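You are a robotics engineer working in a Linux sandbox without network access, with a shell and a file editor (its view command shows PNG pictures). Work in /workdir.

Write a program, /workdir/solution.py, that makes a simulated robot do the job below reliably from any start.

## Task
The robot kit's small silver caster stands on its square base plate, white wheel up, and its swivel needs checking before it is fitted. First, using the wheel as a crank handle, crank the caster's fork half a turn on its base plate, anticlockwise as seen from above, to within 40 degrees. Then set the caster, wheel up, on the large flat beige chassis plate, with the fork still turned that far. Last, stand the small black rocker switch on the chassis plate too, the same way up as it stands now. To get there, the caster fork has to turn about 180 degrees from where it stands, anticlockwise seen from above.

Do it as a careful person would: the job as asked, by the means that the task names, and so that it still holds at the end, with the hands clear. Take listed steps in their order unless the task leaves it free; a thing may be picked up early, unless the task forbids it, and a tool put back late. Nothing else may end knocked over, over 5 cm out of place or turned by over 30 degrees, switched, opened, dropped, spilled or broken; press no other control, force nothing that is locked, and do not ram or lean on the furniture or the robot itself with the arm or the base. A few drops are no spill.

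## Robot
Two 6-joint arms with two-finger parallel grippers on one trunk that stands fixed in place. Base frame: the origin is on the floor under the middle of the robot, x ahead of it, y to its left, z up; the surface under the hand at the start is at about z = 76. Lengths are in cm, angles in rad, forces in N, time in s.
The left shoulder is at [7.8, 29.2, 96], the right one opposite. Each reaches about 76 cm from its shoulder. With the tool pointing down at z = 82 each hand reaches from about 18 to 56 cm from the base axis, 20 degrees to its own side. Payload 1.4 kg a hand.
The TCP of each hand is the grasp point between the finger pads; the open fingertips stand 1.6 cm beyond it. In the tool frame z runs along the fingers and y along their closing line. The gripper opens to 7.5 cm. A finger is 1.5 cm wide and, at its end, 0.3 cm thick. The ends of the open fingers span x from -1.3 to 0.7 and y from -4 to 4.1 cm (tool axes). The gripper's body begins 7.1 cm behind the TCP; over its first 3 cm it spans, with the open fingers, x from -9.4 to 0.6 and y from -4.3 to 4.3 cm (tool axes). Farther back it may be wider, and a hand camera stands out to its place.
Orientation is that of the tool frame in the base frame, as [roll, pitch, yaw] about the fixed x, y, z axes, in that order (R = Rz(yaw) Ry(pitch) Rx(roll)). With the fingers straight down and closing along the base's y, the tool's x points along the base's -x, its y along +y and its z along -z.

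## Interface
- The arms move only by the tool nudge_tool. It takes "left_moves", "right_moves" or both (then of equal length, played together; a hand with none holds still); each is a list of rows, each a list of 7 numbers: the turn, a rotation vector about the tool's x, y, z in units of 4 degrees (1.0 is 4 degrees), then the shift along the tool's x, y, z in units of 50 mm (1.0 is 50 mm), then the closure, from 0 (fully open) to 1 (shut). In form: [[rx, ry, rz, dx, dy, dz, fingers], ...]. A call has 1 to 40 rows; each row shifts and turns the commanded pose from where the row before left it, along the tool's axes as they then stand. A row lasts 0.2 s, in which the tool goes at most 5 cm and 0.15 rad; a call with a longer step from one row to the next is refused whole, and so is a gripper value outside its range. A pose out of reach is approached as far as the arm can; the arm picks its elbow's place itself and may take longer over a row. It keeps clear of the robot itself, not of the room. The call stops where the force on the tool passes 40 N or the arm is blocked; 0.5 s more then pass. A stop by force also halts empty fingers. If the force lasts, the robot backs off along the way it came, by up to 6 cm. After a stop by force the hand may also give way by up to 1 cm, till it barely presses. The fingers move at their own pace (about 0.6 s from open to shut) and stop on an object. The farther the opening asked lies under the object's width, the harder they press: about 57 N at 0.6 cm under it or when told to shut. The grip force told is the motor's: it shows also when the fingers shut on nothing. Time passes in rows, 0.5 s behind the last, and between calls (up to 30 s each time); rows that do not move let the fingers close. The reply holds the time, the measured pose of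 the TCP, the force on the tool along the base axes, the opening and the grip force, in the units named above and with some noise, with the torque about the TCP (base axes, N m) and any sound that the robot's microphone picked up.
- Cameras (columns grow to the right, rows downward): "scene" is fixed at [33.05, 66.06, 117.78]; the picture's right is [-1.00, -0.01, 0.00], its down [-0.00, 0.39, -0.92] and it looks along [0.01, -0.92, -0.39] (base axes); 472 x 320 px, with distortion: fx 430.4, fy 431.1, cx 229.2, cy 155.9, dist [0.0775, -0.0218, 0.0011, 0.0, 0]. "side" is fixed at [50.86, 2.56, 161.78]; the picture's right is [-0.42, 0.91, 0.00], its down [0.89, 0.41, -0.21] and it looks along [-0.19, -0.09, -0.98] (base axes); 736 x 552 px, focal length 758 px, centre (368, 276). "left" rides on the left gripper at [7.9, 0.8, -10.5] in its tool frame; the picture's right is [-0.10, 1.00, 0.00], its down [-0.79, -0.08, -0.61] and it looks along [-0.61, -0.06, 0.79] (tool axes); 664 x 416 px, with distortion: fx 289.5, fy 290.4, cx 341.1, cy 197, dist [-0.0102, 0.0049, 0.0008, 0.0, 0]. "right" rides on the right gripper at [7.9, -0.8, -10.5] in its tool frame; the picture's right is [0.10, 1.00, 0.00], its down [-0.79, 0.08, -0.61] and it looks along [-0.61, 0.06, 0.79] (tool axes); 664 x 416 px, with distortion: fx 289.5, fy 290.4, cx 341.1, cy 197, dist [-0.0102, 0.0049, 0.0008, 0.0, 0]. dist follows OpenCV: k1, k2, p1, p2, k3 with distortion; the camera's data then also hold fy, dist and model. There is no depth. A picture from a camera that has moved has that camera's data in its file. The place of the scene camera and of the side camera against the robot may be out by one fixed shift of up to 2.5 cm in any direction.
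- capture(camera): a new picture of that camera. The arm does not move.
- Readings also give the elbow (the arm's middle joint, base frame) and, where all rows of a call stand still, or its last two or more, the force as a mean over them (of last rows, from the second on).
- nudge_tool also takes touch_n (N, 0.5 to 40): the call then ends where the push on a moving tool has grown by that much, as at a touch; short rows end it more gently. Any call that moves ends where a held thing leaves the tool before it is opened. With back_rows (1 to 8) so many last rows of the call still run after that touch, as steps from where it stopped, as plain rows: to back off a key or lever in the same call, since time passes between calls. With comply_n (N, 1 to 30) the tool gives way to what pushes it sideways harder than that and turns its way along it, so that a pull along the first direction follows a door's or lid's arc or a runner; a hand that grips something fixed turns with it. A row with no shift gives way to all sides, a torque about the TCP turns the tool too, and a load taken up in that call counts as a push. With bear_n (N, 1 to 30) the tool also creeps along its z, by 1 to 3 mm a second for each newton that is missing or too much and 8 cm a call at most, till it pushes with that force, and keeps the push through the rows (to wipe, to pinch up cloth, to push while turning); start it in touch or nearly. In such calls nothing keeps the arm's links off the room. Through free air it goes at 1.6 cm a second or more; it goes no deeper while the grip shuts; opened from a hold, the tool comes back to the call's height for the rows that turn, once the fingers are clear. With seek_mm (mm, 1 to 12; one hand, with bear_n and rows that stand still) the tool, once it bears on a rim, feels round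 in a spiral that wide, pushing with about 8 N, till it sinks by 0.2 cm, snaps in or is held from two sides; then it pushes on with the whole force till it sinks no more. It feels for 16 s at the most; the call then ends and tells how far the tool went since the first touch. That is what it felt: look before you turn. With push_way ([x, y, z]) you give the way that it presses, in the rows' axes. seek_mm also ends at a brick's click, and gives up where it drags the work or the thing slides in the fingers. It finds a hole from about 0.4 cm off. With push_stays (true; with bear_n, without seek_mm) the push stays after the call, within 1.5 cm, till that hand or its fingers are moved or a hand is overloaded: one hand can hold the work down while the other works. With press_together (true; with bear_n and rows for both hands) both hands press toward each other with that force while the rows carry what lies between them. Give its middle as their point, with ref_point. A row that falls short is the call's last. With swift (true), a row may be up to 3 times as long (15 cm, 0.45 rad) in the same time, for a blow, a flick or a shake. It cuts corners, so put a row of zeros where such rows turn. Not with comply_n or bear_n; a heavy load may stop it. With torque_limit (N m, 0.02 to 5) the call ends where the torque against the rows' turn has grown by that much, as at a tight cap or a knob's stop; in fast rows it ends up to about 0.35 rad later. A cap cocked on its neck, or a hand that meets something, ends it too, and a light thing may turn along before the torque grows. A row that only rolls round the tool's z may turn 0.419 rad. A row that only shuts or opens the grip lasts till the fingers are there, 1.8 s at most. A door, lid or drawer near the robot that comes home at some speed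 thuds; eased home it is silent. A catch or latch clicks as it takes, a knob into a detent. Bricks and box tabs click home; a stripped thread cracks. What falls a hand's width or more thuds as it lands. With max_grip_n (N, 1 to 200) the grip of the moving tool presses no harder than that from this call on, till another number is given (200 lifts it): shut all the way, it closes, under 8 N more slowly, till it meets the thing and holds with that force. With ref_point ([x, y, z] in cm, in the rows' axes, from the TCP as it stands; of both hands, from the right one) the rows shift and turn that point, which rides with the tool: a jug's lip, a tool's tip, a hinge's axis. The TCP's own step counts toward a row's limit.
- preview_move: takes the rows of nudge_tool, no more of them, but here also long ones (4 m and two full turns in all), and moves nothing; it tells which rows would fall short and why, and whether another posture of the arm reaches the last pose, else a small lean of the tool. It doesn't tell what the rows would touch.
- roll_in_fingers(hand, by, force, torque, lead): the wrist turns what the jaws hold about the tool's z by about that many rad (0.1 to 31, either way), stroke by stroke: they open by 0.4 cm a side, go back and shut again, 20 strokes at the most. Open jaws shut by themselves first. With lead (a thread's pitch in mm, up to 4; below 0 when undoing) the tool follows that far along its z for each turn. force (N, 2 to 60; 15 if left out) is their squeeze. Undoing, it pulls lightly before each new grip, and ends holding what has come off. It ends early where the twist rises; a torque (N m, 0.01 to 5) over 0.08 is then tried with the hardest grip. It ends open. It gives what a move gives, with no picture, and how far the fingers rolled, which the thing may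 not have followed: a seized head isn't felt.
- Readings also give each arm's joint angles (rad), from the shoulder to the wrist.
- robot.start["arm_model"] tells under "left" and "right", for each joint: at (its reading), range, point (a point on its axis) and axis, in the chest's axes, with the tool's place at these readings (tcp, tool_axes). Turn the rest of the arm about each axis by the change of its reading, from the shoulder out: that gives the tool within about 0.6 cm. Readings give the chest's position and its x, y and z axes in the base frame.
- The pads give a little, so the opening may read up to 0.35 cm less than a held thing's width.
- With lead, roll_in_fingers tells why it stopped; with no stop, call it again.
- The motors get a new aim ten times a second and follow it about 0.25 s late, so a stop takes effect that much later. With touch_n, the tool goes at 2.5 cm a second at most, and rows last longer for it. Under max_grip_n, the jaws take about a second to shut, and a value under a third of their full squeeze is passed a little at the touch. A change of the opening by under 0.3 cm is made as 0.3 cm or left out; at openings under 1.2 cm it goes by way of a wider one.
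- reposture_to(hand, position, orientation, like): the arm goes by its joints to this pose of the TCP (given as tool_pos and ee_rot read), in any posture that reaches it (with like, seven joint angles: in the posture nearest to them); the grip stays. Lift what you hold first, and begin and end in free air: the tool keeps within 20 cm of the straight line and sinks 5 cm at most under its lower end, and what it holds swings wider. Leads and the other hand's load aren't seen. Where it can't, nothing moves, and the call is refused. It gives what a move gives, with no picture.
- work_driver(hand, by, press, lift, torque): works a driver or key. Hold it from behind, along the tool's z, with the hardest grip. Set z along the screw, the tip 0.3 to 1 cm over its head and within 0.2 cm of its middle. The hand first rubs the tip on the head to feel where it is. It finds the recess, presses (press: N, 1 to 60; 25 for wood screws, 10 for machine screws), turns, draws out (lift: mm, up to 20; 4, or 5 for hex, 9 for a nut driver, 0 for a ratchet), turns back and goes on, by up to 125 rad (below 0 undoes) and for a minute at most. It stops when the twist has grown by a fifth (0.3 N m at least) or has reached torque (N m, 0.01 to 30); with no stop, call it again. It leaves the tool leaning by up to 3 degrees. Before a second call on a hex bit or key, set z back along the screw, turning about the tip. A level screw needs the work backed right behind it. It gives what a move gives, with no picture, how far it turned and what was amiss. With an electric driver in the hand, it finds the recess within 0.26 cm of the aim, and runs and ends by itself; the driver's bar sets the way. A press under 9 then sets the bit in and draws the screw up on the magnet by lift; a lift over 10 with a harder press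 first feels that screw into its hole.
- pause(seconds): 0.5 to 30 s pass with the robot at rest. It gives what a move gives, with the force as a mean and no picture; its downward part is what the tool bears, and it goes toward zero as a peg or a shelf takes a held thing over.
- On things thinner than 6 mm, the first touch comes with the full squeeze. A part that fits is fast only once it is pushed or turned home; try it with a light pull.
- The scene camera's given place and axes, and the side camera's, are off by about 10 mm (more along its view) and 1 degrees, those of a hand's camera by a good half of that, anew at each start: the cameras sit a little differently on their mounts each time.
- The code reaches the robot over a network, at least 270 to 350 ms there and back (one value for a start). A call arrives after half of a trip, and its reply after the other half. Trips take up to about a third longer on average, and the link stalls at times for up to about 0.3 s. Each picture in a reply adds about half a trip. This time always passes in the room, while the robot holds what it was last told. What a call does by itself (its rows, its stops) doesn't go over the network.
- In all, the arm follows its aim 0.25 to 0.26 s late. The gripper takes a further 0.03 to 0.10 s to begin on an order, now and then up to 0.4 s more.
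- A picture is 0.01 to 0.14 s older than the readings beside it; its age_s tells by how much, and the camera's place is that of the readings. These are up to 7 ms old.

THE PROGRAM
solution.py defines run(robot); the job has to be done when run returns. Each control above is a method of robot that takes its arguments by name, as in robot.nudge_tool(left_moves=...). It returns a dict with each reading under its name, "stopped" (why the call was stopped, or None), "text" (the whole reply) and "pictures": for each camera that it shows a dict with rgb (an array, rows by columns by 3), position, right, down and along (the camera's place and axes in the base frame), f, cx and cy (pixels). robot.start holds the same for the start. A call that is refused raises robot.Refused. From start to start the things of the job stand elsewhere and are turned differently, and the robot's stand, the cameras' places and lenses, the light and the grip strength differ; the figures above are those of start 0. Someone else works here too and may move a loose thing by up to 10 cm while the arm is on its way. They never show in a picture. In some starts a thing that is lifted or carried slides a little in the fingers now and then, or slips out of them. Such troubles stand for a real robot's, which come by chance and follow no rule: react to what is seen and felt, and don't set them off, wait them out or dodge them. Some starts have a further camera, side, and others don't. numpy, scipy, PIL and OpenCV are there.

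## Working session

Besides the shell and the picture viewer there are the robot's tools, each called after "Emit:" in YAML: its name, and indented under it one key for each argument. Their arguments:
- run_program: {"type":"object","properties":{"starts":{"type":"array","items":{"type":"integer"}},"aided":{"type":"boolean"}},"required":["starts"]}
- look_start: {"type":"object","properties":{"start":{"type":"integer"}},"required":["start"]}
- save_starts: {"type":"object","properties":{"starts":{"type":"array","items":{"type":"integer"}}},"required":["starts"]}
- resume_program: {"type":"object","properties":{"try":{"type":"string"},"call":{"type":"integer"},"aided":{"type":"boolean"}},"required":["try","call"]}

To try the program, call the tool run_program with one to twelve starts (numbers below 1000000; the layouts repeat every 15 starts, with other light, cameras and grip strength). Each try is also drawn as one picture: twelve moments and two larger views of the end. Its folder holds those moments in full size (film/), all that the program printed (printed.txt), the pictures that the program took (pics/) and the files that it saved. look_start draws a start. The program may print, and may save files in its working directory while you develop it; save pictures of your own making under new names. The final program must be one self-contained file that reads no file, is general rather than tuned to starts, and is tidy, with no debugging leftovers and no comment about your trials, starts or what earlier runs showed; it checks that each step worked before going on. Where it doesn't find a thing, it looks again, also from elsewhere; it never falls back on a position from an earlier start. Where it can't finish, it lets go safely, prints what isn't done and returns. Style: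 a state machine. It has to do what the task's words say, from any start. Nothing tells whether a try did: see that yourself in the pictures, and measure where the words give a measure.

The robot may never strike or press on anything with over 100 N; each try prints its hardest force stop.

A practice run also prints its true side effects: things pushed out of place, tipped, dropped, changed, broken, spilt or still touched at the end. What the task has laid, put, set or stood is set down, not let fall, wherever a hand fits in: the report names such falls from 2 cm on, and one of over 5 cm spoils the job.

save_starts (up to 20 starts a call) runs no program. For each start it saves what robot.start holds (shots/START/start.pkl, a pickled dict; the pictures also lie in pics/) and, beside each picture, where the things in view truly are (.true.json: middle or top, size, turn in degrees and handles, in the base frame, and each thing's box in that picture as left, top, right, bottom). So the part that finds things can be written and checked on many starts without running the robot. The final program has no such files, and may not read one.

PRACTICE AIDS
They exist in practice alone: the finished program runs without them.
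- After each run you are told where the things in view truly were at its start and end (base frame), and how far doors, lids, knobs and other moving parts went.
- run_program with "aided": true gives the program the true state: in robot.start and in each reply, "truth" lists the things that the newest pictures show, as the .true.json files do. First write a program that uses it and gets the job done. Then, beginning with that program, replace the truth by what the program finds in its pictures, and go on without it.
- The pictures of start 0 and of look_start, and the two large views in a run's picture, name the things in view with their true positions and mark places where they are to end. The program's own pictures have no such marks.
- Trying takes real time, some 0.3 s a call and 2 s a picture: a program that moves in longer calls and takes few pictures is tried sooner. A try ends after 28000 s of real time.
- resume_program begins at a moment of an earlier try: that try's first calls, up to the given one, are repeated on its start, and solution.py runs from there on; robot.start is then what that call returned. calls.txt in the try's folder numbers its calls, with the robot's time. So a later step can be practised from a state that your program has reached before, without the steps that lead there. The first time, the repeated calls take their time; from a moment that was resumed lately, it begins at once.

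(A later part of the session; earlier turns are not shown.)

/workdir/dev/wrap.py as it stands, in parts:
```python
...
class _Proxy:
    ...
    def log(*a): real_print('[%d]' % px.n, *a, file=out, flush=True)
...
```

Emit:
run_program:
  starts: [67,68,69,70,72,74,76,77]
  aided: true

```text
start 67: the program ran to its end; ended at 513 s after 316 calls; force stops 0; side effects: none; picture: runs/016_start67/film.png
truly, at the start (base frame, cm): caster fork middle [60.4, 20.9, 76.7], turned to -0.0 degrees (shut 0.0, open 360.0); caster middle [60.5, 20.8, 76.1], turned 44.0 degrees; chassis plate middle [48.8, -21.4, 76.1], turned -122.0 degrees; rocker switch middle [41.9, 12.7, 76.7], turned 49.0 degrees; rocker middle [41.9, 12.7, 77.5], turned to 11.0 degrees (shut 11.0, open -11.0); caster wheel middle [59.8, 22.1, 78.0], turned to 0.0 degrees (shut 0.0, open 360.0); battery clip middle [69.0, 31.2, 76.3], turned -95.0 degrees; sprung contact middle [70.0, 16.2, 78.9], slid to 0.0 (shut 0.0, open 0.3); battery lead middle [68.6, 34.8, 76.2]; test key middle [70.6, 10.6, 78.3], slid to -0.0 (shut 0.0, open 0.3); ribbon end middle [72.7, 27.2, 76.3], turned to -0.0 degrees (shut 0.0, open 75.0); ribbon end middle [72.8, 28.7, 76.3], turned to -0.0 degrees (shut 0.0, open 75.0); cell tester middle [72.5, 13.2, 77.6], turned -90.0 degrees
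truly, at the end (base frame, cm): caster fork middle [50.2, -19.6, 77.0], turned to 190.8 degrees (shut 0.0, open 360.0); caster middle [50.1, -19.4, 76.4], turned 43.0 degrees; chassis plate middle [48.8, -21.4, 76.1], turned -122.0 degrees; rocker switch middle [46.0, -26.1, 77.0], turned 35.0 degrees; rocker middle [46.0, -26.1, 77.8], turned to 11.0 degrees (shut 11.0, open -11.0); pliers middle [51.8, -51.8, 76.8], turned -20.0 degrees; caster wheel middle [51.0, -20.6, 78.3], turned to -180.1 degrees (shut 0.0, open 360.0); sponge middle [46.0, -66.0, 77.6]; solder wire middle [68.2, -38.7, 78.0], turned to 0.0 degrees (shut 0.0, open 70.0); battery lead middle [68.6, 34.8, 76.2]; battery clip middle [69.0, 31.2, 76.3], turned -95.0 degrees; kitchen scale tare button middle [55.4, -70.5, 77.9], slid to -0.0 (shut 0.0, open 0.2); 9 volt battery middle [70.7, 42.3, 76.8], turned -90.0 degrees; AA battery middle [70.3, 46.2, 76.7], turned 0.0 degrees; AA battery middle [70.3, 47.6, 76.7], turned 0.0 degrees; solder reel middle [72.2, -37.6, 77.3], turned -90.0 degrees
truly, parts that move: caster fork turns from 0 (shut) to 360 (open) degrees: -0 at the start, -3 to 191 on the way, 190.8 at the end; rocker turns from 11 (shut) to -11 (open) degrees: 11 at the start, 11 to 11 on the way, 11 at the end; caster wheel turns from 0 (shut) to 360 (open) degrees: 0 at the start, -416.7 to 0 on the way, -180.1 at the end; sprung contact slides from 0 (shut) to 3 (open) mm: 0 at the start, 0 to 0 on the way, 0 at the end; test key slides from 0 (shut) to 3 (open) mm: -0 at the start, -0 to -0 on the way, -0 at the end; ribbon end turns from 0 (shut) to 75 (open) degrees: -0 at the start, -0 to -0 on the way, -0 at the end; ribbon end turns from 0 (shut) to 75 (open) degrees: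 -0 at the start, -0 to -0 on the way, -0 at the end; solder wire turns from 0 (shut) to 70 (open) degrees: 0 at the start, 0 to 0 on the way, 0 at the end
SURVEY MAKE_ROOM (l25) CRANK -3 (r5) CRANK 52 (r0) CRANK 98 (r0) CRANK 155 (r5) CASTER (r10) SWITCH (l5) SWITCH (r5) CHECK Done: the fork is turned by 188 degrees; both parts stand on the plate. cpu 36

start 68: the program ran to its end; ended at 351 s after 201 calls; force stops 0; side effects: none; picture: runs/016_start68/film.png
truly, at the start (base frame, cm): caster fork middle [38.1, 10.3, 76.7], turned to -0.0 degrees (shut 0.0, open 360.0); caster middle [38.2, 10.2, 76.1], turned 39.0 degrees; chassis plate middle [41.9, -13.6, 76.1], turned -120.0 degrees; rocker switch middle [51.6, 1.2, 76.7], turned 110.0 degrees; caster wheel middle [37.6, 11.6, 78.0], turned to 0.0 degrees (shut 0.0, open 360.0); rocker middle [51.6, 1.2, 77.5], turned to 11.0 degrees (shut 11.0, open -11.0); sprung contact middle [65.0, 16.2, 78.9], slid to 0.0 (shut 0.0, open 0.3); test key middle [65.6, 10.6, 78.3], slid to -0.0 (shut 0.0, open 0.3); battery clip middle [64.0, 31.2, 76.3], turned -95.0 degrees; battery lead middle [63.6, 34.8, 76.2]; wire offcut middle [63.8, -8.2, 77.5], turned -104.0 degrees; cell tester middle [67.5, 13.2, 77.6], turned -90.0 degrees; ribbon end middle [67.7, 27.2, 76.3], turned to -0.0 degrees (shut 0.0, open 75.0); wire offcut middle [65.0, -8.5, 77.5], turned -92.0 degrees; steel parts dish middle [65.0, -8.5, 78.1], turned -90.0 degrees; ribbon end middle [67.8, 28.7, 76.3], turned to -0.0 degrees (shut 0.0, open 75.0)
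truly, at the end (base frame, cm): caster fork middle [43.5, -12.0, 77.0], turned to 177.4 degrees (shut 0.0, open 360.0); caster middle [43.5, -11.8, 76.4], turned 29.0 degrees; chassis plate middle [41.8, -13.6, 76.1], turned -120.0 degrees; rocker switch middle [38.9, -19.2, 77.0], turned 113.0 degrees; pliers middle [46.8, -51.8, 76.8], turned -20.0 degrees; rocker middle [38.9, -19.2, 77.8], turned to 11.0 degrees (shut 11.0, open -11.0); sponge middle [41.0, -66.0, 77.6]; caster wheel middle [43.7, -13.3, 78.4], turned to 197.7 degrees (shut 0.0, open 360.0); 9 volt battery middle [65.7, 42.3, 76.8], turned -90.0 degrees; AA battery middle [65.3, 46.2, 76.7], turned 0.0 degrees; AA battery middle [65.3, 47.6, 76.7], turned 0.0 degrees; AA battery middle [65.3, 49.1, 76.7], turned 0.0 degrees; solder reel middle [67.2, -37.6, 77.3], turned -90.0 degrees; AA battery middle [65.3, 50.5, 76.7], turned 0.0 degrees; kitchen scale tare button middle [50.4, -70.5, 77.9], slid to -0.0 (shut 0.0, open 0.2); red lead middle [64.7, 55.8, 77.1]
truly, parts that move: caster fork turns from 0 (shut) to 360 (open) degrees: -0 at the start, -0.9 to 183.1 on the way, 177.4 at the end; caster wheel turns from 0 (shut) to 360 (open) degrees: 0 at the start, 0 to 197.8 on the way, 197.7 at the end; rocker turns from 11 (shut) to -11 (open) degrees: 11 at the start, 11 to 11 on the way, 11 at the end; sprung contact slides from 0 (shut) to 3 (open) mm: 0 at the start, 0 to 0 on the way, 0 at the end; test key slides from 0 (shut) to 3 (open) mm: -0 at the start, -0 to -0 on the way, -0 at the end; ribbon end turns from 0 (shut) to 75 (open) degrees: -0 at the start, -0 to -0 on the way, -0 at the end; ribbon end turns from 0 (shut) to 75 (open) degrees: -0 at the start, -0 to -0 on the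 way, -0 at the end; ribbon span turns from 0 (shut) to 75 (open) degrees: -0.8 at the start, -0.8 to -0.8 on the way, -0.8 at the end
SURVEY CRANK 0 (l0) CRANK 53 (l0) CRANK 119 (l0) CASTER (r15) SWITCH (r20) ? CHECK Done: the fork is turned by 177 degrees; both parts stand on the plate. cpu 29

start 69: the program ran to its end; ended at 481 s after 292 calls; force stops 0; side effects: none; picture: runs/016_start69/film.png
truly, at the start (base frame, cm): caster fork middle [50.2, 7.2, 76.7], turned to -0.0 degrees (shut 0.0, open 360.0); caster middle [50.1, 7.3, 76.1], turned -96.0 degrees; chassis plate middle [53.0, -12.7, 76.1], turned -90.0 degrees; rocker switch middle [43.8, -4.9, 76.7], turned 144.0 degrees; rocker middle [43.8, -4.9, 77.5], turned to 11.0 degrees (shut 11.0, open -11.0); caster wheel middle [51.5, 6.7, 78.0], turned to 0.0 degrees (shut 0.0, open 360.0); wire offcut middle [68.8, -8.2, 77.5], turned -104.0 degrees; pliers middle [51.8, -51.8, 76.8], turned -20.0 degrees; wire offcut middle [70.0, -8.5, 77.5], turned -92.0 degrees; steel parts dish middle [70.0, -8.5, 78.1], turned -90.0 degrees; wire offcut middle [71.2, -8.8, 77.5], turned -80.0 degrees; soldering tile middle [71.5, -26.5, 76.3], turned -88.0 degrees; test key middle [70.6, 10.6, 78.3], slid to -0.0 (shut 0.0, open 0.3)
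truly, at the end (base frame, cm): caster fork middle [53.5, -10.6, 77.0], turned to 176.7 degrees (shut 0.0, open 360.0); caster middle [53.6, -10.6, 76.4], turned -59.0 degrees; chassis plate middle [52.9, -12.8, 76.1], turned -90.0 degrees; rocker switch middle [52.8, -18.3, 77.0], turned 129.0 degrees; pliers middle [51.8, -51.8, 76.8], turned -20.0 degrees; rocker middle [52.7, -18.3, 77.8], turned to 11.0 degrees (shut 11.0, open -11.0); sponge middle [46.0, -66.0, 77.6]; caster wheel middle [52.2, -10.9, 78.4], turned to 281.8 degrees (shut 0.0, open 360.0); kitchen scale tare button middle [55.4, -70.5, 77.9], slid to -0.0 (shut 0.0, open 0.2); battery clip middle [69.0, 31.2, 76.3], turned -95.0 degrees; solder reel middle [72.2, -37.6, 77.3], turned -90.0 degrees; kitchen scale middle [64.0, -65.0, 76.9], turned -90.0 degrees
truly, parts that move: caster fork turns from 0 (shut) to 360 (open) degrees: -0 at the start, -5 to 184.5 on the way, 176.7 at the end; rocker turns from 11 (shut) to -11 (open) degrees: 11 at the start, 11 to 11 on the way, 11 at the end; caster wheel turns from 0 (shut) to 360 (open) degrees: 0 at the start, -195.7 to 283 on the way, 281.8 at the end; test key slides from 0 (shut) to 3 (open) mm: -0 at the start, -0 to -0 on the way, -0 at the end; ribbon end turns from 0 (shut) to 75 (open) degrees: -0 at the start, -0 to -0 on the way, -0 at the end; sprung contact slides from 0 (shut) to 3 (open) mm: 0 at the start, 0 to 0 on the way, 0 at the end; ribbon end turns from 0 (shut) to 75 (open) degrees: -0 at the start, -0 to -0 on the way, -0 at the end; ribbon end turns from 0 (shut) to 75 (open) degrees: -0 at the start, -0 to -0 on the way, -0 at the end
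SURVEY MAKE_ROOM (l20) CRANK -5 (l0) CRANK 56 (l0) CRANK 113 (l0) CRANK 121 (l0) CRANK 160 (l0) CASTER (r20) SWITCH (r10) CHECK Done: the fork is turned by 178 degrees; both parts stand on the plate. cpu 34

start 70: the program ran to its end; ended at 340 s after 199 calls; force stops 0; side effects: none; picture: runs/016_start70/film.png
truly, at the start (base frame, cm): caster fork middle [45.9, 21.7, 76.7], turned to -0.0 degrees (shut 0.0, open 360.0); caster middle [45.8, 21.8, 76.1], turned -121.0 degrees; chassis plate middle [42.1, -14.6, 76.1], turned 108.0 degrees; rocker switch middle [40.0, 6.9, 76.7], turned 32.0 degrees; caster wheel middle [46.8, 20.7, 78.0], turned to 0.0 degrees (shut 0.0, open 360.0); rocker middle [40.0, 6.9, 77.5], turned to 11.0 degrees (shut 11.0, open -11.0); sprung contact middle [65.0, 16.2, 78.9], slid to 0.0 (shut 0.0, open 0.3); battery clip middle [64.0, 31.2, 76.3], turned -95.0 degrees; battery lead middle [63.6, 34.8, 76.2]; test key middle [65.6, 10.6, 78.3], slid to -0.0 (shut 0.0, open 0.3); ribbon end middle [67.7, 27.2, 76.3], turned to -0.0 degrees (shut 0.0, open 75.0); cell tester middle [67.5, 13.2, 77.6], turned -90.0 degrees; ribbon end middle [67.8, 28.7, 76.3], turned to -0.0 degrees (shut 0.0, open 75.0); steel parts dish middle [65.0, -8.5, 78.1], turned -90.0 degrees
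truly, at the end (base frame, cm): caster fork middle [44.2, -20.0, 77.0], turned to 175.9 degrees (shut 0.0, open 360.0); caster middle [44.3, -20.1, 76.4], turned -116.0 degrees; chassis plate middle [42.2, -14.8, 76.1], turned 108.0 degrees; rocker switch middle [40.2, -9.6, 77.0], turned 32.0 degrees; pliers middle [46.8, -51.8, 76.8], turned -20.0 degrees; caster wheel middle [43.2, -19.0, 78.3], turned to 98.6 degrees (shut 0.0, open 360.0); sponge middle [41.0, -66.0, 77.6]; rocker middle [40.2, -9.6, 77.8], turned to 11.0 degrees (shut 11.0, open -11.0); battery clip middle [64.0, 31.2, 76.3], turned -95.0 degrees; solder reel middle [67.2, -37.6, 77.3], turned -90.0 degrees; kitchen scale tare button middle [50.4, -70.5, 77.9], slid to -0.0 (shut 0.0, open 0.2); kitchen scale middle [59.0, -65.0, 76.9], turned -90.0 degrees; soldering tile middle [66.5, -26.5, 76.3], turned -88.0 degrees; ribbon end middle [67.8, 28.7, 76.3], turned to -0.0 degrees (shut 0.0, open 75.0); ribbon end middle [67.7, 27.2, 76.3], turned to -0.0 degrees (shut 0.0, open 75.0); sprung contact middle [65.0, 16.2, 78.9], slid to 0.0 (shut 0.0, open 0.3)
truly, parts that move: caster fork turns from 0 (shut) to 360 (open) degrees: -0 at the start, -0.2 to 179.8 on the way, 175.9 at the end; caster wheel turns from 0 (shut) to 360 (open) degrees: 0 at the start, -0.3 to 121.6 on the way, 98.6 at the end; rocker turns from 11 (shut) to -11 (open) degrees: 11 at the start, 11 to 11 on the way, 11 at the end; sprung contact slides from 0 (shut) to 3 (open) mm: 0 at the start, 0 to 0 on the way, 0 at the end; test key slides from 0 (shut) to 3 (open) mm: -0 at the start, -0 to -0 on the way, -0 at the end; ribbon end turns from 0 (shut) to 75 (open) degrees: -0 at the start, -0 to -0 on the way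, -0 at the end; ribbon end turns from 0 (shut) to 75 (open) degrees: -0 at the start, -0 to -0 on the way, -0 at the end; ribbon end turns from 0 (shut) to 75 (open) degrees: -0 at the start, -0 to -0 on the way, -0 at the end
SURVEY CRANK 0 (l0) CRANK 59 (l0) CRANK 116 (l0) CASTER (l30) SWITCH (r15) CHECK Done: the fork is turned by 174 degrees; both parts stand on the plate. cpu 27

start 72: the program ran to its end; ended at 551 s after 308 calls; force stops 0; side effects: none; picture: runs/016_start72/film.png
truly, at the start (base frame, cm): caster fork middle [65.9, 5.7, 76.7], turned to -0.0 degrees (shut 0.0, open 360.0); caster middle [66.0, 5.7, 76.1], turned 88.0 degrees; chassis plate middle [57.4, -8.5, 76.1], turned -86.0 degrees; rocker switch middle [44.0, -3.2, 76.7], turned -89.0 degrees; rocker middle [44.0, -3.2, 77.5], turned to 11.0 degrees (shut 11.0, open -11.0); caster wheel middle [64.6, 6.2, 78.0], turned to 0.0 degrees (shut 0.0, open 360.0); wire offcut middle [73.8, -8.2, 77.5], turned -104.0 degrees; steel parts dish middle [75.0, -8.5, 78.1], turned -90.0 degrees; pliers middle [56.8, -51.8, 76.8], turned -20.0 degrees; soldering tile middle [76.5, -26.5, 76.3], turned -88.0 degrees
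truly, at the end (base frame, cm): caster fork middle [57.8, -6.0, 77.0], turned to 176.9 degrees (shut 0.0, open 360.0); caster middle [57.7, -6.1, 76.4], turned 125.0 degrees; chassis plate middle [57.4, -8.6, 76.1], turned -86.0 degrees; rocker switch middle [58.2, -13.9, 77.0], turned -149.0 degrees; pliers middle [56.8, -51.8, 76.8], turned -20.0 degrees; sponge middle [51.0, -66.0, 77.6]; rocker middle [58.2, -13.9, 77.8], turned to 11.0 degrees (shut 11.0, open -11.0); kitchen scale tare button middle [60.4, -70.5, 77.9], slid to -0.0 (shut 0.0, open 0.2)
truly, parts that move: caster fork turns from 0 (shut) to 360 (open) degrees: -0 at the start, -7.8 to 183.2 on the way, 176.9 at the end; rocker turns from 11 (shut) to -11 (open) degrees: 11 at the start, 11 to 11 on the way, 11 at the end; caster wheel turns from 0 (shut) to 360 (open) degrees: 0 at the start, -1.4 to 270.5 on the way, 270.3 at the end; test key slides from 0 (shut) to 3 (open) mm: -0 at the start, -0 to -0 on the way, -0 at the end; ribbon end turns from 0 (shut) to 75 (open) degrees: -0 at the start, -0 to -0 on the way, -0 at the end; ribbon end turns from 0 (shut) to 75 (open) degrees: -0 at the start, -0 to -0 on the way, -0 at the end; ribbon span turns from 0 (shut) to 75 (open) degrees: -0.8 at the start, -0.8 to -0.8 on the way, -0.8 at the end; sprung contact slides from 0 (shut) to 3 (open) mm: 0 at the start, 0 to 0 on the way, 0 at the end
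SURVEY SB: the caster is not in sight; SURVEY MAKE_ROOM (l40) CRANK 14 (r0) CRANK 66 (r0) CRANK 127 (r5) CRANK 166 (r5) CASTER (r25) SWITCH (r20) CHECK Done: the fork is turned by 181 degrees; both parts stand on the plate. cpu 79

start 74: the program ran to its end; ended at 700 s after 420 calls; force stops 0; side effects: none; picture: runs/016_start74/film.png
truly, at the start (base frame, cm): caster fork middle [50.5, 17.7, 76.7], turned to -0.0 degrees (shut 0.0, open 360.0); caster middle [50.5, 17.9, 76.1], turned -171.0 degrees; chassis plate middle [53.7, -14.2, 76.1], turned -24.0 degrees; rocker switch middle [51.4, 4.3, 76.7], turned -173.0 degrees; rocker middle [51.4, 4.3, 77.5], turned to 11.0 degrees (shut 11.0, open -11.0); caster wheel middle [50.3, 16.4, 78.0], turned to 0.0 degrees (shut 0.0, open 360.0)
truly, at the end (base frame, cm): caster fork middle [50.2, -12.4, 77.0], turned to 175.2 degrees (shut 0.0, open 360.0); caster middle [50.1, -12.5, 76.4], turned 149.0 degrees; chassis plate middle [53.5, -14.0, 76.1], turned -23.0 degrees; rocker switch middle [59.1, -16.0, 77.0], turned -173.0 degrees; pliers middle [56.8, -46.8, 76.8], turned -20.0 degrees; sponge middle [51.0, -61.0, 77.6]; caster wheel middle [51.3, -11.5, 78.4], turned to -132.6 degrees (shut 0.0, open 360.0); rocker middle [59.1, -16.0, 77.8], turned to 11.0 degrees (shut 11.0, open -11.0); kitchen scale tare button middle [60.4, -65.5, 77.9], slid to -0.0 (shut 0.0, open 0.2)
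truly, parts that move: caster fork turns from 0 (shut) to 360 (open) degrees: -0 at the start, -11 to 177 on the way, 175.2 at the end; rocker turns from 11 (shut) to -11 (open) degrees: 11 at the start, 11 to 11 on the way, 11 at the end; caster wheel turns from 0 (shut) to 360 (open) degrees: 0 at the start, -133.2 to 77.9 on the way, -132.6 at the end; sprung contact slides from 0 (shut) to 3 (open) mm: 0 at the start, 0 to 0 on the way, 0 at the end; test key slides from 0 (shut) to 3 (open) mm: -0 at the start, -0 to -0 on the way, -0 at the end; ribbon end turns from 0 (shut) to 75 (open) degrees: -0 at the start, -0 to -0 on the way, -0 at the end; ribbon end turns from 0 (shut) to 75 (open) degrees: -0 at the start, -0 to -0 on the way, -0 at the end; ribbon end turns from 0 (shut) to 75 (open) degrees: -0 at the start, -0 to -0 on the way, -0 at the end
SURVEY CRANK 0 (l5) SB: the left arm has lost what it held; SB: the caster is not where it was; SURVEY CRANK -8 (l15) CRANK 61 (l15) CRANK 77 (l20) MAKE_ROOM (l25) CRANK 105 (l5) ? CRANK 76 (l5) CRANK 131 (l0) CASTER (r35) CRANK 151 (r0) SWITCH (r30) CHECK Done: the fork is turned by 174 degrees; both parts stand on the plate. cpu 70

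start 76: the program ran to its end; ended at 466 s after 284 calls; force stops 0; side effects: none; picture: runs/016_start76/film.png
truly, at the start (base frame, cm): caster fork middle [50.7, 21.0, 76.7], turned to -0.0 degrees (shut 0.0, open 360.0); caster middle [50.6, 21.1, 76.1], turned -104.0 degrees; chassis plate middle [56.5, -19.6, 76.1], turned -78.0 degrees; rocker switch middle [46.8, 2.8, 76.7], turned -122.0 degrees; rocker middle [46.8, 2.8, 77.5], turned to 11.0 degrees (shut 11.0, open -11.0); caster wheel middle [51.9, 20.3, 78.0], turned to 0.0 degrees (shut 0.0, open 360.0)
truly, at the end (base frame, cm): caster fork middle [56.4, -17.5, 77.0], turned to 174.3 degrees (shut 0.0, open 360.0); caster middle [56.5, -17.4, 76.4], turned -29.0 degrees; chassis plate middle [56.6, -19.6, 76.1], turned -78.0 degrees; rocker switch middle [58.1, -25.5, 77.0], turned -166.0 degrees; pliers middle [56.8, -51.8, 76.8], turned -20.0 degrees; rocker middle [58.1, -25.5, 77.8], turned to 11.0 degrees (shut 11.0, open -11.0); caster wheel middle [55.4, -18.3, 78.3], turned to 43.2 degrees (shut 0.0, open 360.0); sponge middle [51.0, -66.0, 77.6]
truly, parts that move: caster fork turns from 0 (shut) to 360 (open) degrees: -0 at the start, -0 to 179.9 on the way, 174.3 at the end; rocker turns from 11 (shut) to -11 (open) degrees: 11 at the start, 11 to 11 on the way, 11 at the end; caster wheel turns from 0 (shut) to 360 (open) degrees: 0 at the start, -30.4 to 46.2 on the way, 43.2 at the end; sprung contact slides from 0 (shut) to 3 (open) mm: 0 at the start, 0 to 0 on the way, 0 at the end; test key slides from 0 (shut) to 3 (open) mm: -0 at the start, -0 to -0 on the way, -0 at the end; ribbon end turns from 0 (shut) to 75 (open) degrees: -0 at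 the start, -0 to -0 on the way, -0 at the end; ribbon end turns from 0 (shut) to 75 (open) degrees: -0 at the start, -0 to -0 on the way, -0 at the end; ribbon span turns from 0 (shut) to 75 (open) degrees: -0.8 at the start, -0.8 to -0.8 on the way, -0.8 at the end
SURVEY SB: the right fingertips are not clear in the pictures; SURVEY CRANK 0 (l0) CRANK 68 (l5) CRANK 121 (l5) CASTER (l10) CASTER (r25) SWITCH (r20) CHECK Done: the fork is turned by 173 degrees; both parts stand on the plate. cpu 30

start 77: the program ran to its end; ended at 484 s after 305 calls; force stops 0; side effects: none; picture: runs/016_start77/film.png
truly, at the start (base frame, cm): caster fork middle [58.9, 14.2, 76.7], turned to -0.0 degrees (shut 0.0, open 360.0); caster middle [59.0, 14.1, 76.1], turned 70.0 degrees; chassis plate middle [46.2, -17.8, 76.1], turned 27.0 degrees; rocker switch middle [49.3, 12.2, 76.7], turned -148.0 degrees; rocker middle [49.3, 12.2, 77.5], turned to 11.0 degrees (shut 11.0, open -11.0); caster wheel middle [57.8, 15.0, 78.0], turned to 0.0 degrees (shut 0.0, open 360.0); sprung contact middle [70.0, 16.2, 78.9], slid to 0.0 (shut 0.0, open 0.3); test key middle [70.6, 10.6, 78.3], slid to -0.0 (shut 0.0, open 0.3); battery clip middle [69.0, 31.2, 76.3], turned -95.0 degrees; cell tester middle [72.5, 13.2, 77.6], turned -90.0 degrees; battery lead middle [68.6, 34.8, 76.2]; ribbon end middle [72.7, 27.2, 76.3], turned to -0.0 degrees (shut 0.0, open 75.0); wire offcut middle [68.8, -8.2, 77.5], turned -104.0 degrees; ribbon end middle [72.8, 28.7, 76.3], turned to -0.0 degrees (shut 0.0, open 75.0); wire offcut middle [70.0, -8.5, 77.5], turned -92.0 degrees; steel parts dish middle [70.0, -8.5, 78.1], turned -90.0 degrees
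truly, at the end (base frame, cm): caster fork middle [44.7, -18.9, 77.0], turned to 183.2 degrees (shut 0.0, open 360.0); caster middle [44.6, -18.8, 76.4], turned 58.0 degrees; chassis plate middle [46.1, -17.8, 76.1], turned 27.0 degrees; rocker switch middle [51.3, -15.1, 77.0], turned -150.0 degrees; pliers middle [51.8, -51.7, 76.8], turned -20.0 degrees; caster wheel middle [45.7, -19.9, 78.4], turned to 555.7 degrees (shut 0.0, open 360.0); sponge middle [46.0, -66.0, 77.6]; rocker middle [51.3, -15.1, 77.8], turned to 11.0 degrees (shut 11.0, open -11.0); battery lead middle [68.6, 34.8, 76.2]; kitchen scale tare button middle [55.4, -70.5, 77.9], slid to -0.0 (shut 0.0, open 0.2); battery clip middle [69.0, 31.2, 76.3], turned -95.0 degrees; 9 volt battery middle [70.7, 42.3, 76.8], turned -90.0 degrees; AA battery middle [70.3, 46.2, 76.7], turned 0.0 degrees; AA battery middle [70.3, 47.7, 76.7], turned 0.0 degrees; AA battery middle [70.3, 49.1, 76.7], turned 0.0 degrees; AA battery middle [70.3, 50.5, 76.7], turned 0.0 degrees
truly, parts that move: caster fork turns from 0 (shut) to 360 (open) degrees: -0 at the start, -0 to 183.9 on the way, 183.2 at the end; rocker turns from 11 (shut) to -11 (open) degrees: 11 at the start, 11 to 11 on the way, 11 at the end; caster wheel turns from 0 (shut) to 360 (open) degrees: 0 at the start, 0 to 834.4 on the way, 555.7 at the end; sprung contact slides from 0 (shut) to 3 (open) mm: 0 at the start, 0 to 0 on the way, 0 at the end; test key slides from 0 (shut) to 3 (open) mm: -0 at the start, -0 to -0 on the way, -0 at the end; ribbon end turns from 0 (shut) to 75 (open) degrees: -0 at the start, -0 to -0 on the way, -0 at the end; ribbon end turns from 0 (shut) to 75 (open) degrees: -0 at the start, -0 to -0 on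 the way, -0 at the end; ribbon span turns from 0 (shut) to 75 (open) degrees: -0.8 at the start, -0.8 to -0.8 on the way, -0.8 at the end
SURVEY MAKE_ROOM (l20) CRANK 7 (r0) CRANK 56 (r0) SB: the fingers closed to 1.00 cm on the caster; while getting clear: the right arm has lost what it held; ? CRANK 109 (r5) CRANK 145 (r5) CASTER (r5) SWITCH (l10) SWITCH (r15) CHECK Done: the fork is turned by 179 degrees; both parts stand on the plate. cpu 35
```

```bash
cd /workdir; cat > dev/lg.sh <<'E'
# lg.sh RUN FROM TO : compact log
awk -v a=$2 -v b=$3 '{n=substr($1,2)+0} n>=a && n<=b' /workdir/runs/$1/log.txt | grep -v "plain True\|INSPECT\|the fork has" | sed -E "s/${4:-r}\[[^]]*\] y-?[0-9]+ t[0-9]+//; s/\| true +//; s/ +/ /g" | cut -c1-140
E
cat > dev/mv.sh <<'E'
awk -v a=$2 -v b=$3 '$1>=a && $1<=b' /workdir/runs/$1/moves.txt | sed -E "s/ ${4:-r}\[[^]]*\] y-?[0-9]+ t[0-9]+//; s/lead \[[^]]*\]//; s/ +/ /g; s/\[ /[/g; s/^([0-9]+) [0-9]+/\1/" | cut -c1-170
E
sh dev/lg.sh 016_start74 0 345
```

```text
[0] SURVEY
[20] plate 7 (array([ 53. , -14.75]), 335) [0.74 1. ] ([53.7, -14.2], -24.0)
[20] survey caster [50.43 17.62 76.6 ] [262. 8.] sc 1.05 mg 0.08 switch [51.36 3.7 75.58] [6.] sc 1.29 mg 1.29 (array([ 53. , -14.75]), 335)
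[23] look 8 l z85.8 caster [50.45 17.73 76.38] [261. 8.] sc 1.17 mg 0.13 c[50.5, 17.9, 76.1] y-171 t0 f-0
[23] CRANK
[23] grasp left caster turn 90 askew 0 lean 5 width 2.4
[27] look 9 l z84.0 caster [50.45 17.58 76.31] [261. 8.] sc 1.16 mg 0.15 c[50.5, 17.9, 76.1] y-171 t0 f-0
[30] look 10 l z81.8 caster [50.38 17.56 76.25] [261. 8.] sc 1.17 mg 0.13 c[50.5, 17.9, 76.1] y-171 t0 f-0
[35] setback: the left arm has lost what it held
[42] look 11 l z84.0 caster [50.34 17.49 76.3 ] [-99. -99.] sc 0.00 mg 0.00 c[57.1, 18.4, 76.1] y132 t0 f-11
[42] setback: the caster is not where it was
[42] SURVEY
[61] plate 19 (array([ 53.25, -15. ]), 335) [0.75 1. ] ([53.7, -14.2], -24.0)
[61] survey caster [56.16 16.91 76.16] [197. 132.] sc 1.04 mg 0.10 switch [51.73 3.89 76. ] [7.] sc 1.24 mg 1.24 (array([ 53.25, -15. ]), 33
[65] look 20 l z84.5 caster [57.06 18.3 76.48] [196. 131.] sc 1.10 mg 0.14 c[57.1, 18.4, 76.1] y132 t0 f-11
[65] CRANK
[65] grasp left caster turn 90 askew 0 lean 15 width 2.4
[69] look 21 l z84.1 caster [57.28 18.27 76.31] [194. 130.] sc 1.19 mg 0.13 c[57.1, 18.4, 76.1] y132 t0 f-11
[72] look 22 l z81.8 caster [57.3 18.22 76.26] [194. 131.] sc 1.21 mg 0.13 c[57.1, 18.4, 76.1] y132 t0 f-11
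[77] gripped [55.8 18.07 79.11] 2.4 c[57.2, 18.4, 76.1] y132 t0 f-11
[89] look 23 l z83.2 caster [57.66 18.15 76.52] [-100. -54.] sc 1.17 mg 0.11 c[57.7, 18.3, 76.1] y126 t0 f62
[89] CRANK
[89] grasp left caster turn 90 askew 0 lean 15 width 2.4
[92] look 24 l z84.9 caster [57.71 18.22 76.41] [-99. -54.] sc 1.17 mg 0.12 c[57.7, 18.3, 76.1] y126 t0 f62
[96] look 25 l z81.8 caster [57.7 18.31 76.41] [-101. -54.] sc 1.17 mg 0.11 c[57.7, 18.3, 76.1] y126 t0 f62
[102] gripped [57.26 16.86 79.22] 2.42 c[57.7, 18.4, 76.1] y127 t0 f60
[114] look 26 l z83.2 caster [57.93 18.05 76.55] [-88. -58.] sc 1.16 mg 0.13 c[57.9, 18.4, 76.1] y123 t0 f77
[114] CRANK
[114] grasp left caster turn 90 askew 0 lean 20 width 2.4
[117] look 27 l z84.3 caster [57.99 18.08 76.64] [-86. -59.] sc 1.13 mg 0.12 c[57.9, 18.4, 76.1] y123 t0 f77
[122] look 28 l z81.9 caster [57.92 18.3 76.45] [-87. -57.] sc 1.14 mg 0.08 c[57.9, 18.4, 76.1] y123 t0 f77
[127] gripped [57.87 16.83 79.21] 2.42 c[57.9, 18.4, 76.1] y123 t0 f78
[138] look 29 l z83.3 caster [58.56 17.91 76.47] [-52. -65.] sc 1.17 mg 0.10 c[58.5, 18.4, 76.1] y116 t0 f116
[138] MAKE_ROOM
[138] grasp left caster turn 0 askew 0 lean 25 width 1.9
[142] look 30 l z84.0 caster [58.77 18.21 76.41] [-59. -65.] sc 1.19 mg 0.17 c[58.5, 18.4, 76.1] y116 t0 f116
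[145] look 31 l z81.5 caster [58.78 18.17 76.37] [-59. -65.] sc 1.22 mg 0.16 c[58.5, 18.4, 76.1] y116 t0 f116
[150] gripped [59.63 17.08 79.14] 1.83 c[58.6, 18.5, 76.2] y114 t2 f114
[171] lowered [46.93 10.76 79.08] expected 79.03 c[46.1, 12.4, 76.2] y121 t1 f107
[177] look 32 l z83.9 caster [46.37 12.31 76.49] [-62. -60.] sc 1.24 mg 0.16 c[46.1, 12.4, 76.1] y121 t0 f106
[177] CRANK
[177] grasp left caster turn 90 askew 0 lean 5 width 2.4
[181] look 33 l z84.3 caster [46.09 12.14 76.18] [-59. -59.] sc 1.15 mg 0.15 c[46.1, 12.4, 76.1] y121 t0 f106
[185] look 34 l z81.3 caster [46.08 12.04 76.08] [-57. -60.] sc 1.12 mg 0.15 c[46.1, 12.4, 76.1] y121 t0 f106
[197] gripped [46.73 10.75 78.93] 2.42 c[46.0, 12.4, 76.1] y123 t0 f107
[208] look 35 l z83.0 caster [44.88 11.67 76.15] [-85. -53.] sc 1.21 mg 0.17 c[44.9, 12.2, 76.1] y126 t0 f77
[208] plain False swivel 105
[210] look 36 l z85.3 caster [44.98 11.68 76.3 ] [-84. -53.] sc 1.14 mg 0.10 c[44.9, 12.2, 76.1] y126 t0 f77
[210] CRANK
[210] grasp left caster turn 90 askew 0 lean 5 width 2.4
[214] look 37 l z84.0 caster [44.81 11.68 76.15] [-83. -54.] sc 1.17 mg 0.12 c[44.9, 12.2, 76.1] y126 t0 f77
[217] look 38 l z81.6 caster [44.82 11.77 76.09] [-82. -54.] sc 1.18 mg 0.13 c[44.9, 12.2, 76.1] y126 t0 f77
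[222] gripped [44.94 10.32 78.85] 2.42 c[44.9, 12.1, 76.1] y127 t0 f78
[233] look 39 l z83.1 caster [44.85 11.53 76.22] [-30. -54.] sc 1.14 mg 0.13 c[45.0, 12.1, 76.1] y127 t0 f128
[233] CRANK
[233] grasp left caster turn -90 askew 0 lean 0 width 2.4
[237] look 40 l z83.9 caster [45.14 11.52 76.22] [-34. -54.] sc 1.17 mg 0.16 c[45.0, 12.1, 76.1] y127 t0 f128
[240] look 41 l z81.7 caster [45.13 11.49 76.13] [-34. -54.] sc 1.16 mg 0.14 c[45.0, 12.1, 76.1] y127 t0 f128
[246] gripped [46.2 10.8 78.84] 2.42 c[44.9, 12.2, 76.2] y128 t1 f125
[256] look 42 l z82.9 caster [45.06 11.94 76.21] [ 14. -54.] sc 1.15 mg 0.16 c[45.0, 12.2, 76.1] y127 t0 f175
[256] CARRY_CASTER
[256] grasp right caster turn 0 askew 0 lean 35 width 1.9
[261] look 43 r z83.8 caster [45.32 11.65 75.82] [ 10. -55.] sc 1.06 mg 0.16 c[45.0, 12.2, 76.1] y127 t0 f175
[265] look 44 r z80.8 caster [45.4 11.63 75.83] [ 11. -54.] sc 1.06 mg 0.12 c[45.0, 12.2, 76.1] y127 t0 f175
[271] gripped [46.45 11.85 78.49] 1.88 c[45.0, 12.2, 76.1] y127 t0 f173
[289] plate 45 (array([ 53.25, -14.75]), 335) [0.4 0.71] ([53.7, -14.2], -24.0)
[303] lowered [ 51.35 -12.64 78.23] expected 79.26 c[50.2, -12.5, 76.5] y145 t1 f154
[310] look 46 r z85.4 caster [ 49.92 -12.83 76.05] [ 9. -36.] sc 1.06 mg 0.20 c[50.2, -12.5, 76.4] y145 t0 f153
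[310] plate 46 (array([ 53.25, -14.75]), 335) [0.61 0.83] ([53.7, -14.2], -24.0)
[310] CRANK
[310] grasp right caster turn 90 askew 0 lean 0 width 2.4
[314] look 47 r z83.9 caster [ 49.9 -13.06 76.44] [ 9. -37.] sc 1.11 mg 0.18 c[50.2, -12.5, 76.4] y145 t0 f153
[320] look 48 r z81.8 caster [ 49.97 -13.14 76.39] [ 9. -37.] sc 1.09 mg 0.19 c[50.2, -12.5, 76.4] y145 t0 f153
[337] gripped [ 51.46 -12.86 79.35] 2.42 c[50.1, -12.5, 76.4] y147 t0 f150
```

```bash
cd /workdir && wc -l src/* && cat src/a_head.py src/b_view.py
```

```text
   49 src/a_head.py
  155 src/b_view.py
  280 src/c_find.py
  240 src/d_arm.py
  561 src/e_job.py
 1285 total
"""Crank a caster's fork half a turn, then set the caster and a rocker switch on the chassis plate.

Lengths are in cm, angles in rad and forces in N, in the robot's base frame. Everything is found
with the two hand cameras; the job itself is the state machine in class Job.
"""
from collections import Counter, namedtuple
from enum import Enum, auto
from functools import cached_property
from itertools import combinations, product

import cv2
import numpy as np
from scipy.optimize import least_squares, minimize
from scipy.spatial.transform import Rotation

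BENCH_Z = 76.0
PLATE_Z = BENCH_Z + 0.3
FULL_GAP = 7.5


def wrap(angle, period=2 * np.pi):
    """The equivalent of an angle that lies nearest to zero."""
    return (angle + period / 2) % period - period / 2


def ramp(value, zero, one):
    return np.clip((value - zero) / (one - zero), 0, 1)


def heading(angle):
    return np.array([np.cos(angle), np.sin(angle)])


def turn_z(angle):
    c, s = np.cos(angle), np.sin(angle)
    return np.array([[c, -s, 0], [s, c, 0], [0, 0, 1]])


def box(xs, ys, zs):
    return np.array(list(product(xs, ys, zs)), float)


def ring(radius, count=16):
    return radius * heading(np.arange(count) * 2 * np.pi / count).T


def prism(outline, zs):
    return np.array([(x, y, z) for x, y in outline for z in zs])


# ---------------------------------------------------------------- pictures

FOREIGN, WOOD, BEIGE = range(3)             # the channels of View.colours
FINGER_APEX = np.array([0.68, 0.15, 1.5])   # the tip's corner nearest the camera, y from the pad
FINGER_SECTIONS = [box((-0.5, 0.7), (0, 0.3), (1.6,)),
                   box((-2.5, 1.0), (0, 1.15), (-2.5,)),
                   box((-6.0, 1.1), (0, 2.6), (-6.3,))]
GRIPPER_BODY = box((-9.4, 1.0), (-6.5, 6.5), (-6.0, -9.5))


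class View:
    """A hand camera's picture, with the pose of the hand that took it."""

    def __init__(self, picture, tcp, axes, gap, mount):
        self.rgb = picture["rgb"]
        self.height, self.width = self.rgb.shape[:2]
        self.focal = np.array([picture["f"], picture.get("fy", picture["f"])])
        self.centre = np.array([picture["cx"], picture["cy"]])
        self.dist = np.array(picture.get("dist", np.zeros(5)), float)
        self.tcp, self.axes, self.gap = tcp, axes, gap
        self.origin = tcp + axes @ mount[0]
        self.camera_axes = axes @ mount[1]
        self.clear = self._clear_of_gripper()

    @cached_property
    def colours(self):
        """Per pixel, from 0 to 1: how foreign it is to bench and plate, how much it looks like
        the bench's wood and how much like the plate."""
        rgb = self.rgb.astype(np.float32)
        red, green, blue = np.moveaxis(np.log(rgb + 20), -1, 0)
        chroma, warmth = rgb[..., 0] - rgb[..., 2], red - blue
        foreign = np.minimum(ramp(chroma / self._background(chroma), 0.75, 0.2),
                             ramp(warmth / self._background(100 * warmth) * 100, 0.95, 0.65))
        wood = ramp(red - green, 0.22, 0.32) * ramp(green - blue, 0.02, 0.12)
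        wood_green = np.average(green, weights=wood * self.clear + 1e-6)
        beige = (1 - wood) * ramp(green - wood_green, 0.15, 0.4) * ramp(warmth, 0.15, 0.3)
        return np.dstack([foreign, wood, beige]).astype(np.float32)

    @cached_property
    def tones(self):
        """Per pixel: its lightness and its warmth against the light round it, and how foreign it is."""
        red, green, blue = np.moveaxis(self.rgb.astype(np.float32), -1, 0)
        light = cv2.blur(green, (41, 41)) + 20
        return np.dstack([green / light, (red - blue) / light, self.colours[..., FOREIGN]])

    def _background(self, image):
        typical = max(np.percentile(image[self.clear > 0], 75), 10)
        filled = np.clip(np.where(self.clear, image, typical), 0.5 * typical, 255).astype(np.uint8)
        return cv2.resize(cv2.medianBlur(filled[::4, ::4].copy(), 51), (self.width, self.height))

    def _distort(self, xy):
        k1, k2, p1, p2, k3 = self.dist
        x, y = xy[..., 0], xy[..., 1]
        r2 = np.minimum(x * x + y * y, 2.5)
        gain = 1 + r2 * (k1 + r2 * (k2 + r2 * k3))
        return np.stack([x * gain + 2 * p1 * x * y + p2 * (r2 + 2 * x * x),
                         y * gain + 2 * p2 * x * y + p1 * (r2 + 2 * y * y)], -1)

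    def project(self, points):
        local = (points - self.origin) @ self.camera_axes
        return self.centre + self.focal * self._distort(local[..., :2] / np.maximum(local[..., 2:], 0.5))

    def rays(self, pixels):
        seen = (np.asarray(pixels, float) - self.centre) / self.focal
        xy = seen
        for _ in range(3):
            xy = xy + seen - self._distort(xy)
        return np.insert(xy, 2, 1.0, axis=-1) @ self.camera_axes.T

    def sample(self, image, points):
        """An image's values at a grid of points, and which of the points are in sight."""
        u, v = np.moveaxis(self.project(points).astype(np.float32), -1, 0)
        in_sight = cv2.remap(self.clear, u, v, cv2.INTER_NEAREST) > 0
        return cv2.remap(image, u, v, cv2.INTER_LINEAR, borderMode=cv2.BORDER_REPLICATE), in_sight

    def _clear_of_gripper(self):
        solids = [GRIPPER_BODY]
        for side, (upper, lower) in product((-1, 1), zip(FINGER_SECTIONS, FINGER_SECTIONS[1:])):
            solids.append((np.vstack([upper, lower]) + (0, self.gap / 2, 0)) * (1, side, 1))
        clear = np.ones((self.height, self.width), np.uint8)
        for solid in solids:
            outline = cv2.convexHull(self.project(self.tcp + solid @ self.axes.T).round().astype(np.int32))
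            cv2.fillConvexPoly(clear, outline, 0)
        return cv2.erode(clear, np.ones((7, 7), np.uint8))


def on_level(origin, rays, z):
    """Where rays from the origin meet the level z."""
    return origin + rays * (z - origin[..., 2:]) / np.minimum(rays[..., 2:], -1e-3)


def given_mount(picture, tcp, axes):
    """The camera's place and axes in the tool frame, as the robot tells them."""
    camera_axes = np.column_stack([picture[key] for key in ("right", "down", "along")])
    return axes.T @ (picture["position"] - tcp), axes.T @ camera_axes


def find_apex(brightness, guess, reach=36):
    """The pixel of a dark fingertip that points up into a lighter background."""
    corner = np.round(guess).astype(int) - reach
    patch = brightness[corner[1]:corner[1] + 3 * reach, corner[0]:corner[0] + 2 * reach]
    level = (np.percentile(patch[-12:], 15) + np.percentile(patch[:reach], 25)) / 2
    dark = cv2.resize(patch.astype(np.float32), None, fx=4, fy=4) < level
    labels = cv2.connectedComponents(dark.astype(np.uint8))[1]
    rows, columns = np.nonzero(labels == np.bincount(labels[-1], dark[-1]).argmax())
    return corner + np.array([columns[rows < rows.min() + 8].mean() + 0.5, rows.min()]) / 4 - 0.5


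def mount_shift(views):
    """How far the camera sits off its given place (tool frame), from the fingertips; None if unsure."""
    view = views[0]
    brightness = np.max([v.rgb[..., 0] for v in views], axis=0)
    tips = np.array([view.tcp + view.axes @ ((FINGER_APEX + (0, view.gap / 2, 0)) * (1, side, 1))
                     for side in (-1, 1)])
    rays = view.rays([find_apex(brightness, pixel) for pixel in view.project(tips)])
    sides = np.column_stack([-rays[0], rays[1]])
    depths = np.linalg.lstsq(sides, tips[1] - tips[0], rcond=None)[0]
    misfit = np.linalg.norm(sides @ depths - (tips[1] - tips[0]))
    shift = view.axes.T @ (tips.mean(0) - view.origin - depths @ rays / 2)
    return shift if misfit < 0.2 and np.linalg.norm(shift) < 2.0 else None


def hand_skew(views):
    """The rotation from the hand's read axes to its true ones, found by making the views agree
    on the bench's grain; None if unsure. Each view's place is allowed to be a little off."""
    sift = cv2.SIFT_create(contrastThreshold=0.015)
    features = [sift.detectAndCompute(cv2.cvtColor(v.rgb, cv2.COLOR_RGB2GRAY), v.clear) for v in views]
    pairs, rays = [], []
    for i, j in combinations([k for k, found in enumerate(features) if len(found[0]) > 1], 2):
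        for best, second in cv2.BFMatcher().knnMatch(features[i][1], features[j][1], k=2):
            if best.distance < 0.75 * second.distance:
                pairs.append((i, j))
                rays.append([views[i].rays(features[i][0][best.queryIdx].pt),
                             views[j].rays(features[j][0][best.trainIdx].pt)])
    if len(pairs) < 60:
        return None
    pairs, rays = np.array(pairs), np.array(rays)
    tcps, origins = np.array([v.tcp for v in views]), np.array([v.origin for v in views])

    def gaps(x):
        skew = Rotation.from_rotvec(x[:3]).as_matrix()
        cameras = (tcps + (origins - tcps) @ skew.T + 0.5 * x[3:].reshape(-1, 3))[pairs]
        spots = on_level(cameras, rays @ skew.T, BENCH_Z + 0.1)
        distance = np.linalg.norm(spots - cameras, axis=-1).mean(1, keepdims=True)
        return (spots[:, 0] - spots[:, 1])[:, :2] * (30 / distance) ** 2

    x = np.zeros(3 + 3 * len(views))
    for scale in np.repeat((1.5, 0.5, 0.2, 0.1), 2):
        weights = 1 / (1 + (np.linalg.norm(gaps(x), axis=1, keepdims=True) / scale) ** 2)
        weights *= 50 / np.linalg.norm(weights)
        x = least_squares(lambda y: np.append(gaps(y) * weights, y[3:]), x).x
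    agreeing = np.sum(np.linalg.norm(gaps(x), axis=1) < 0.3)
    return Rotation.from_rotvec(x[:3]).as_matrix() if agreeing > 40 and np.linalg.norm(x[:3]) < 0.17 else None
```

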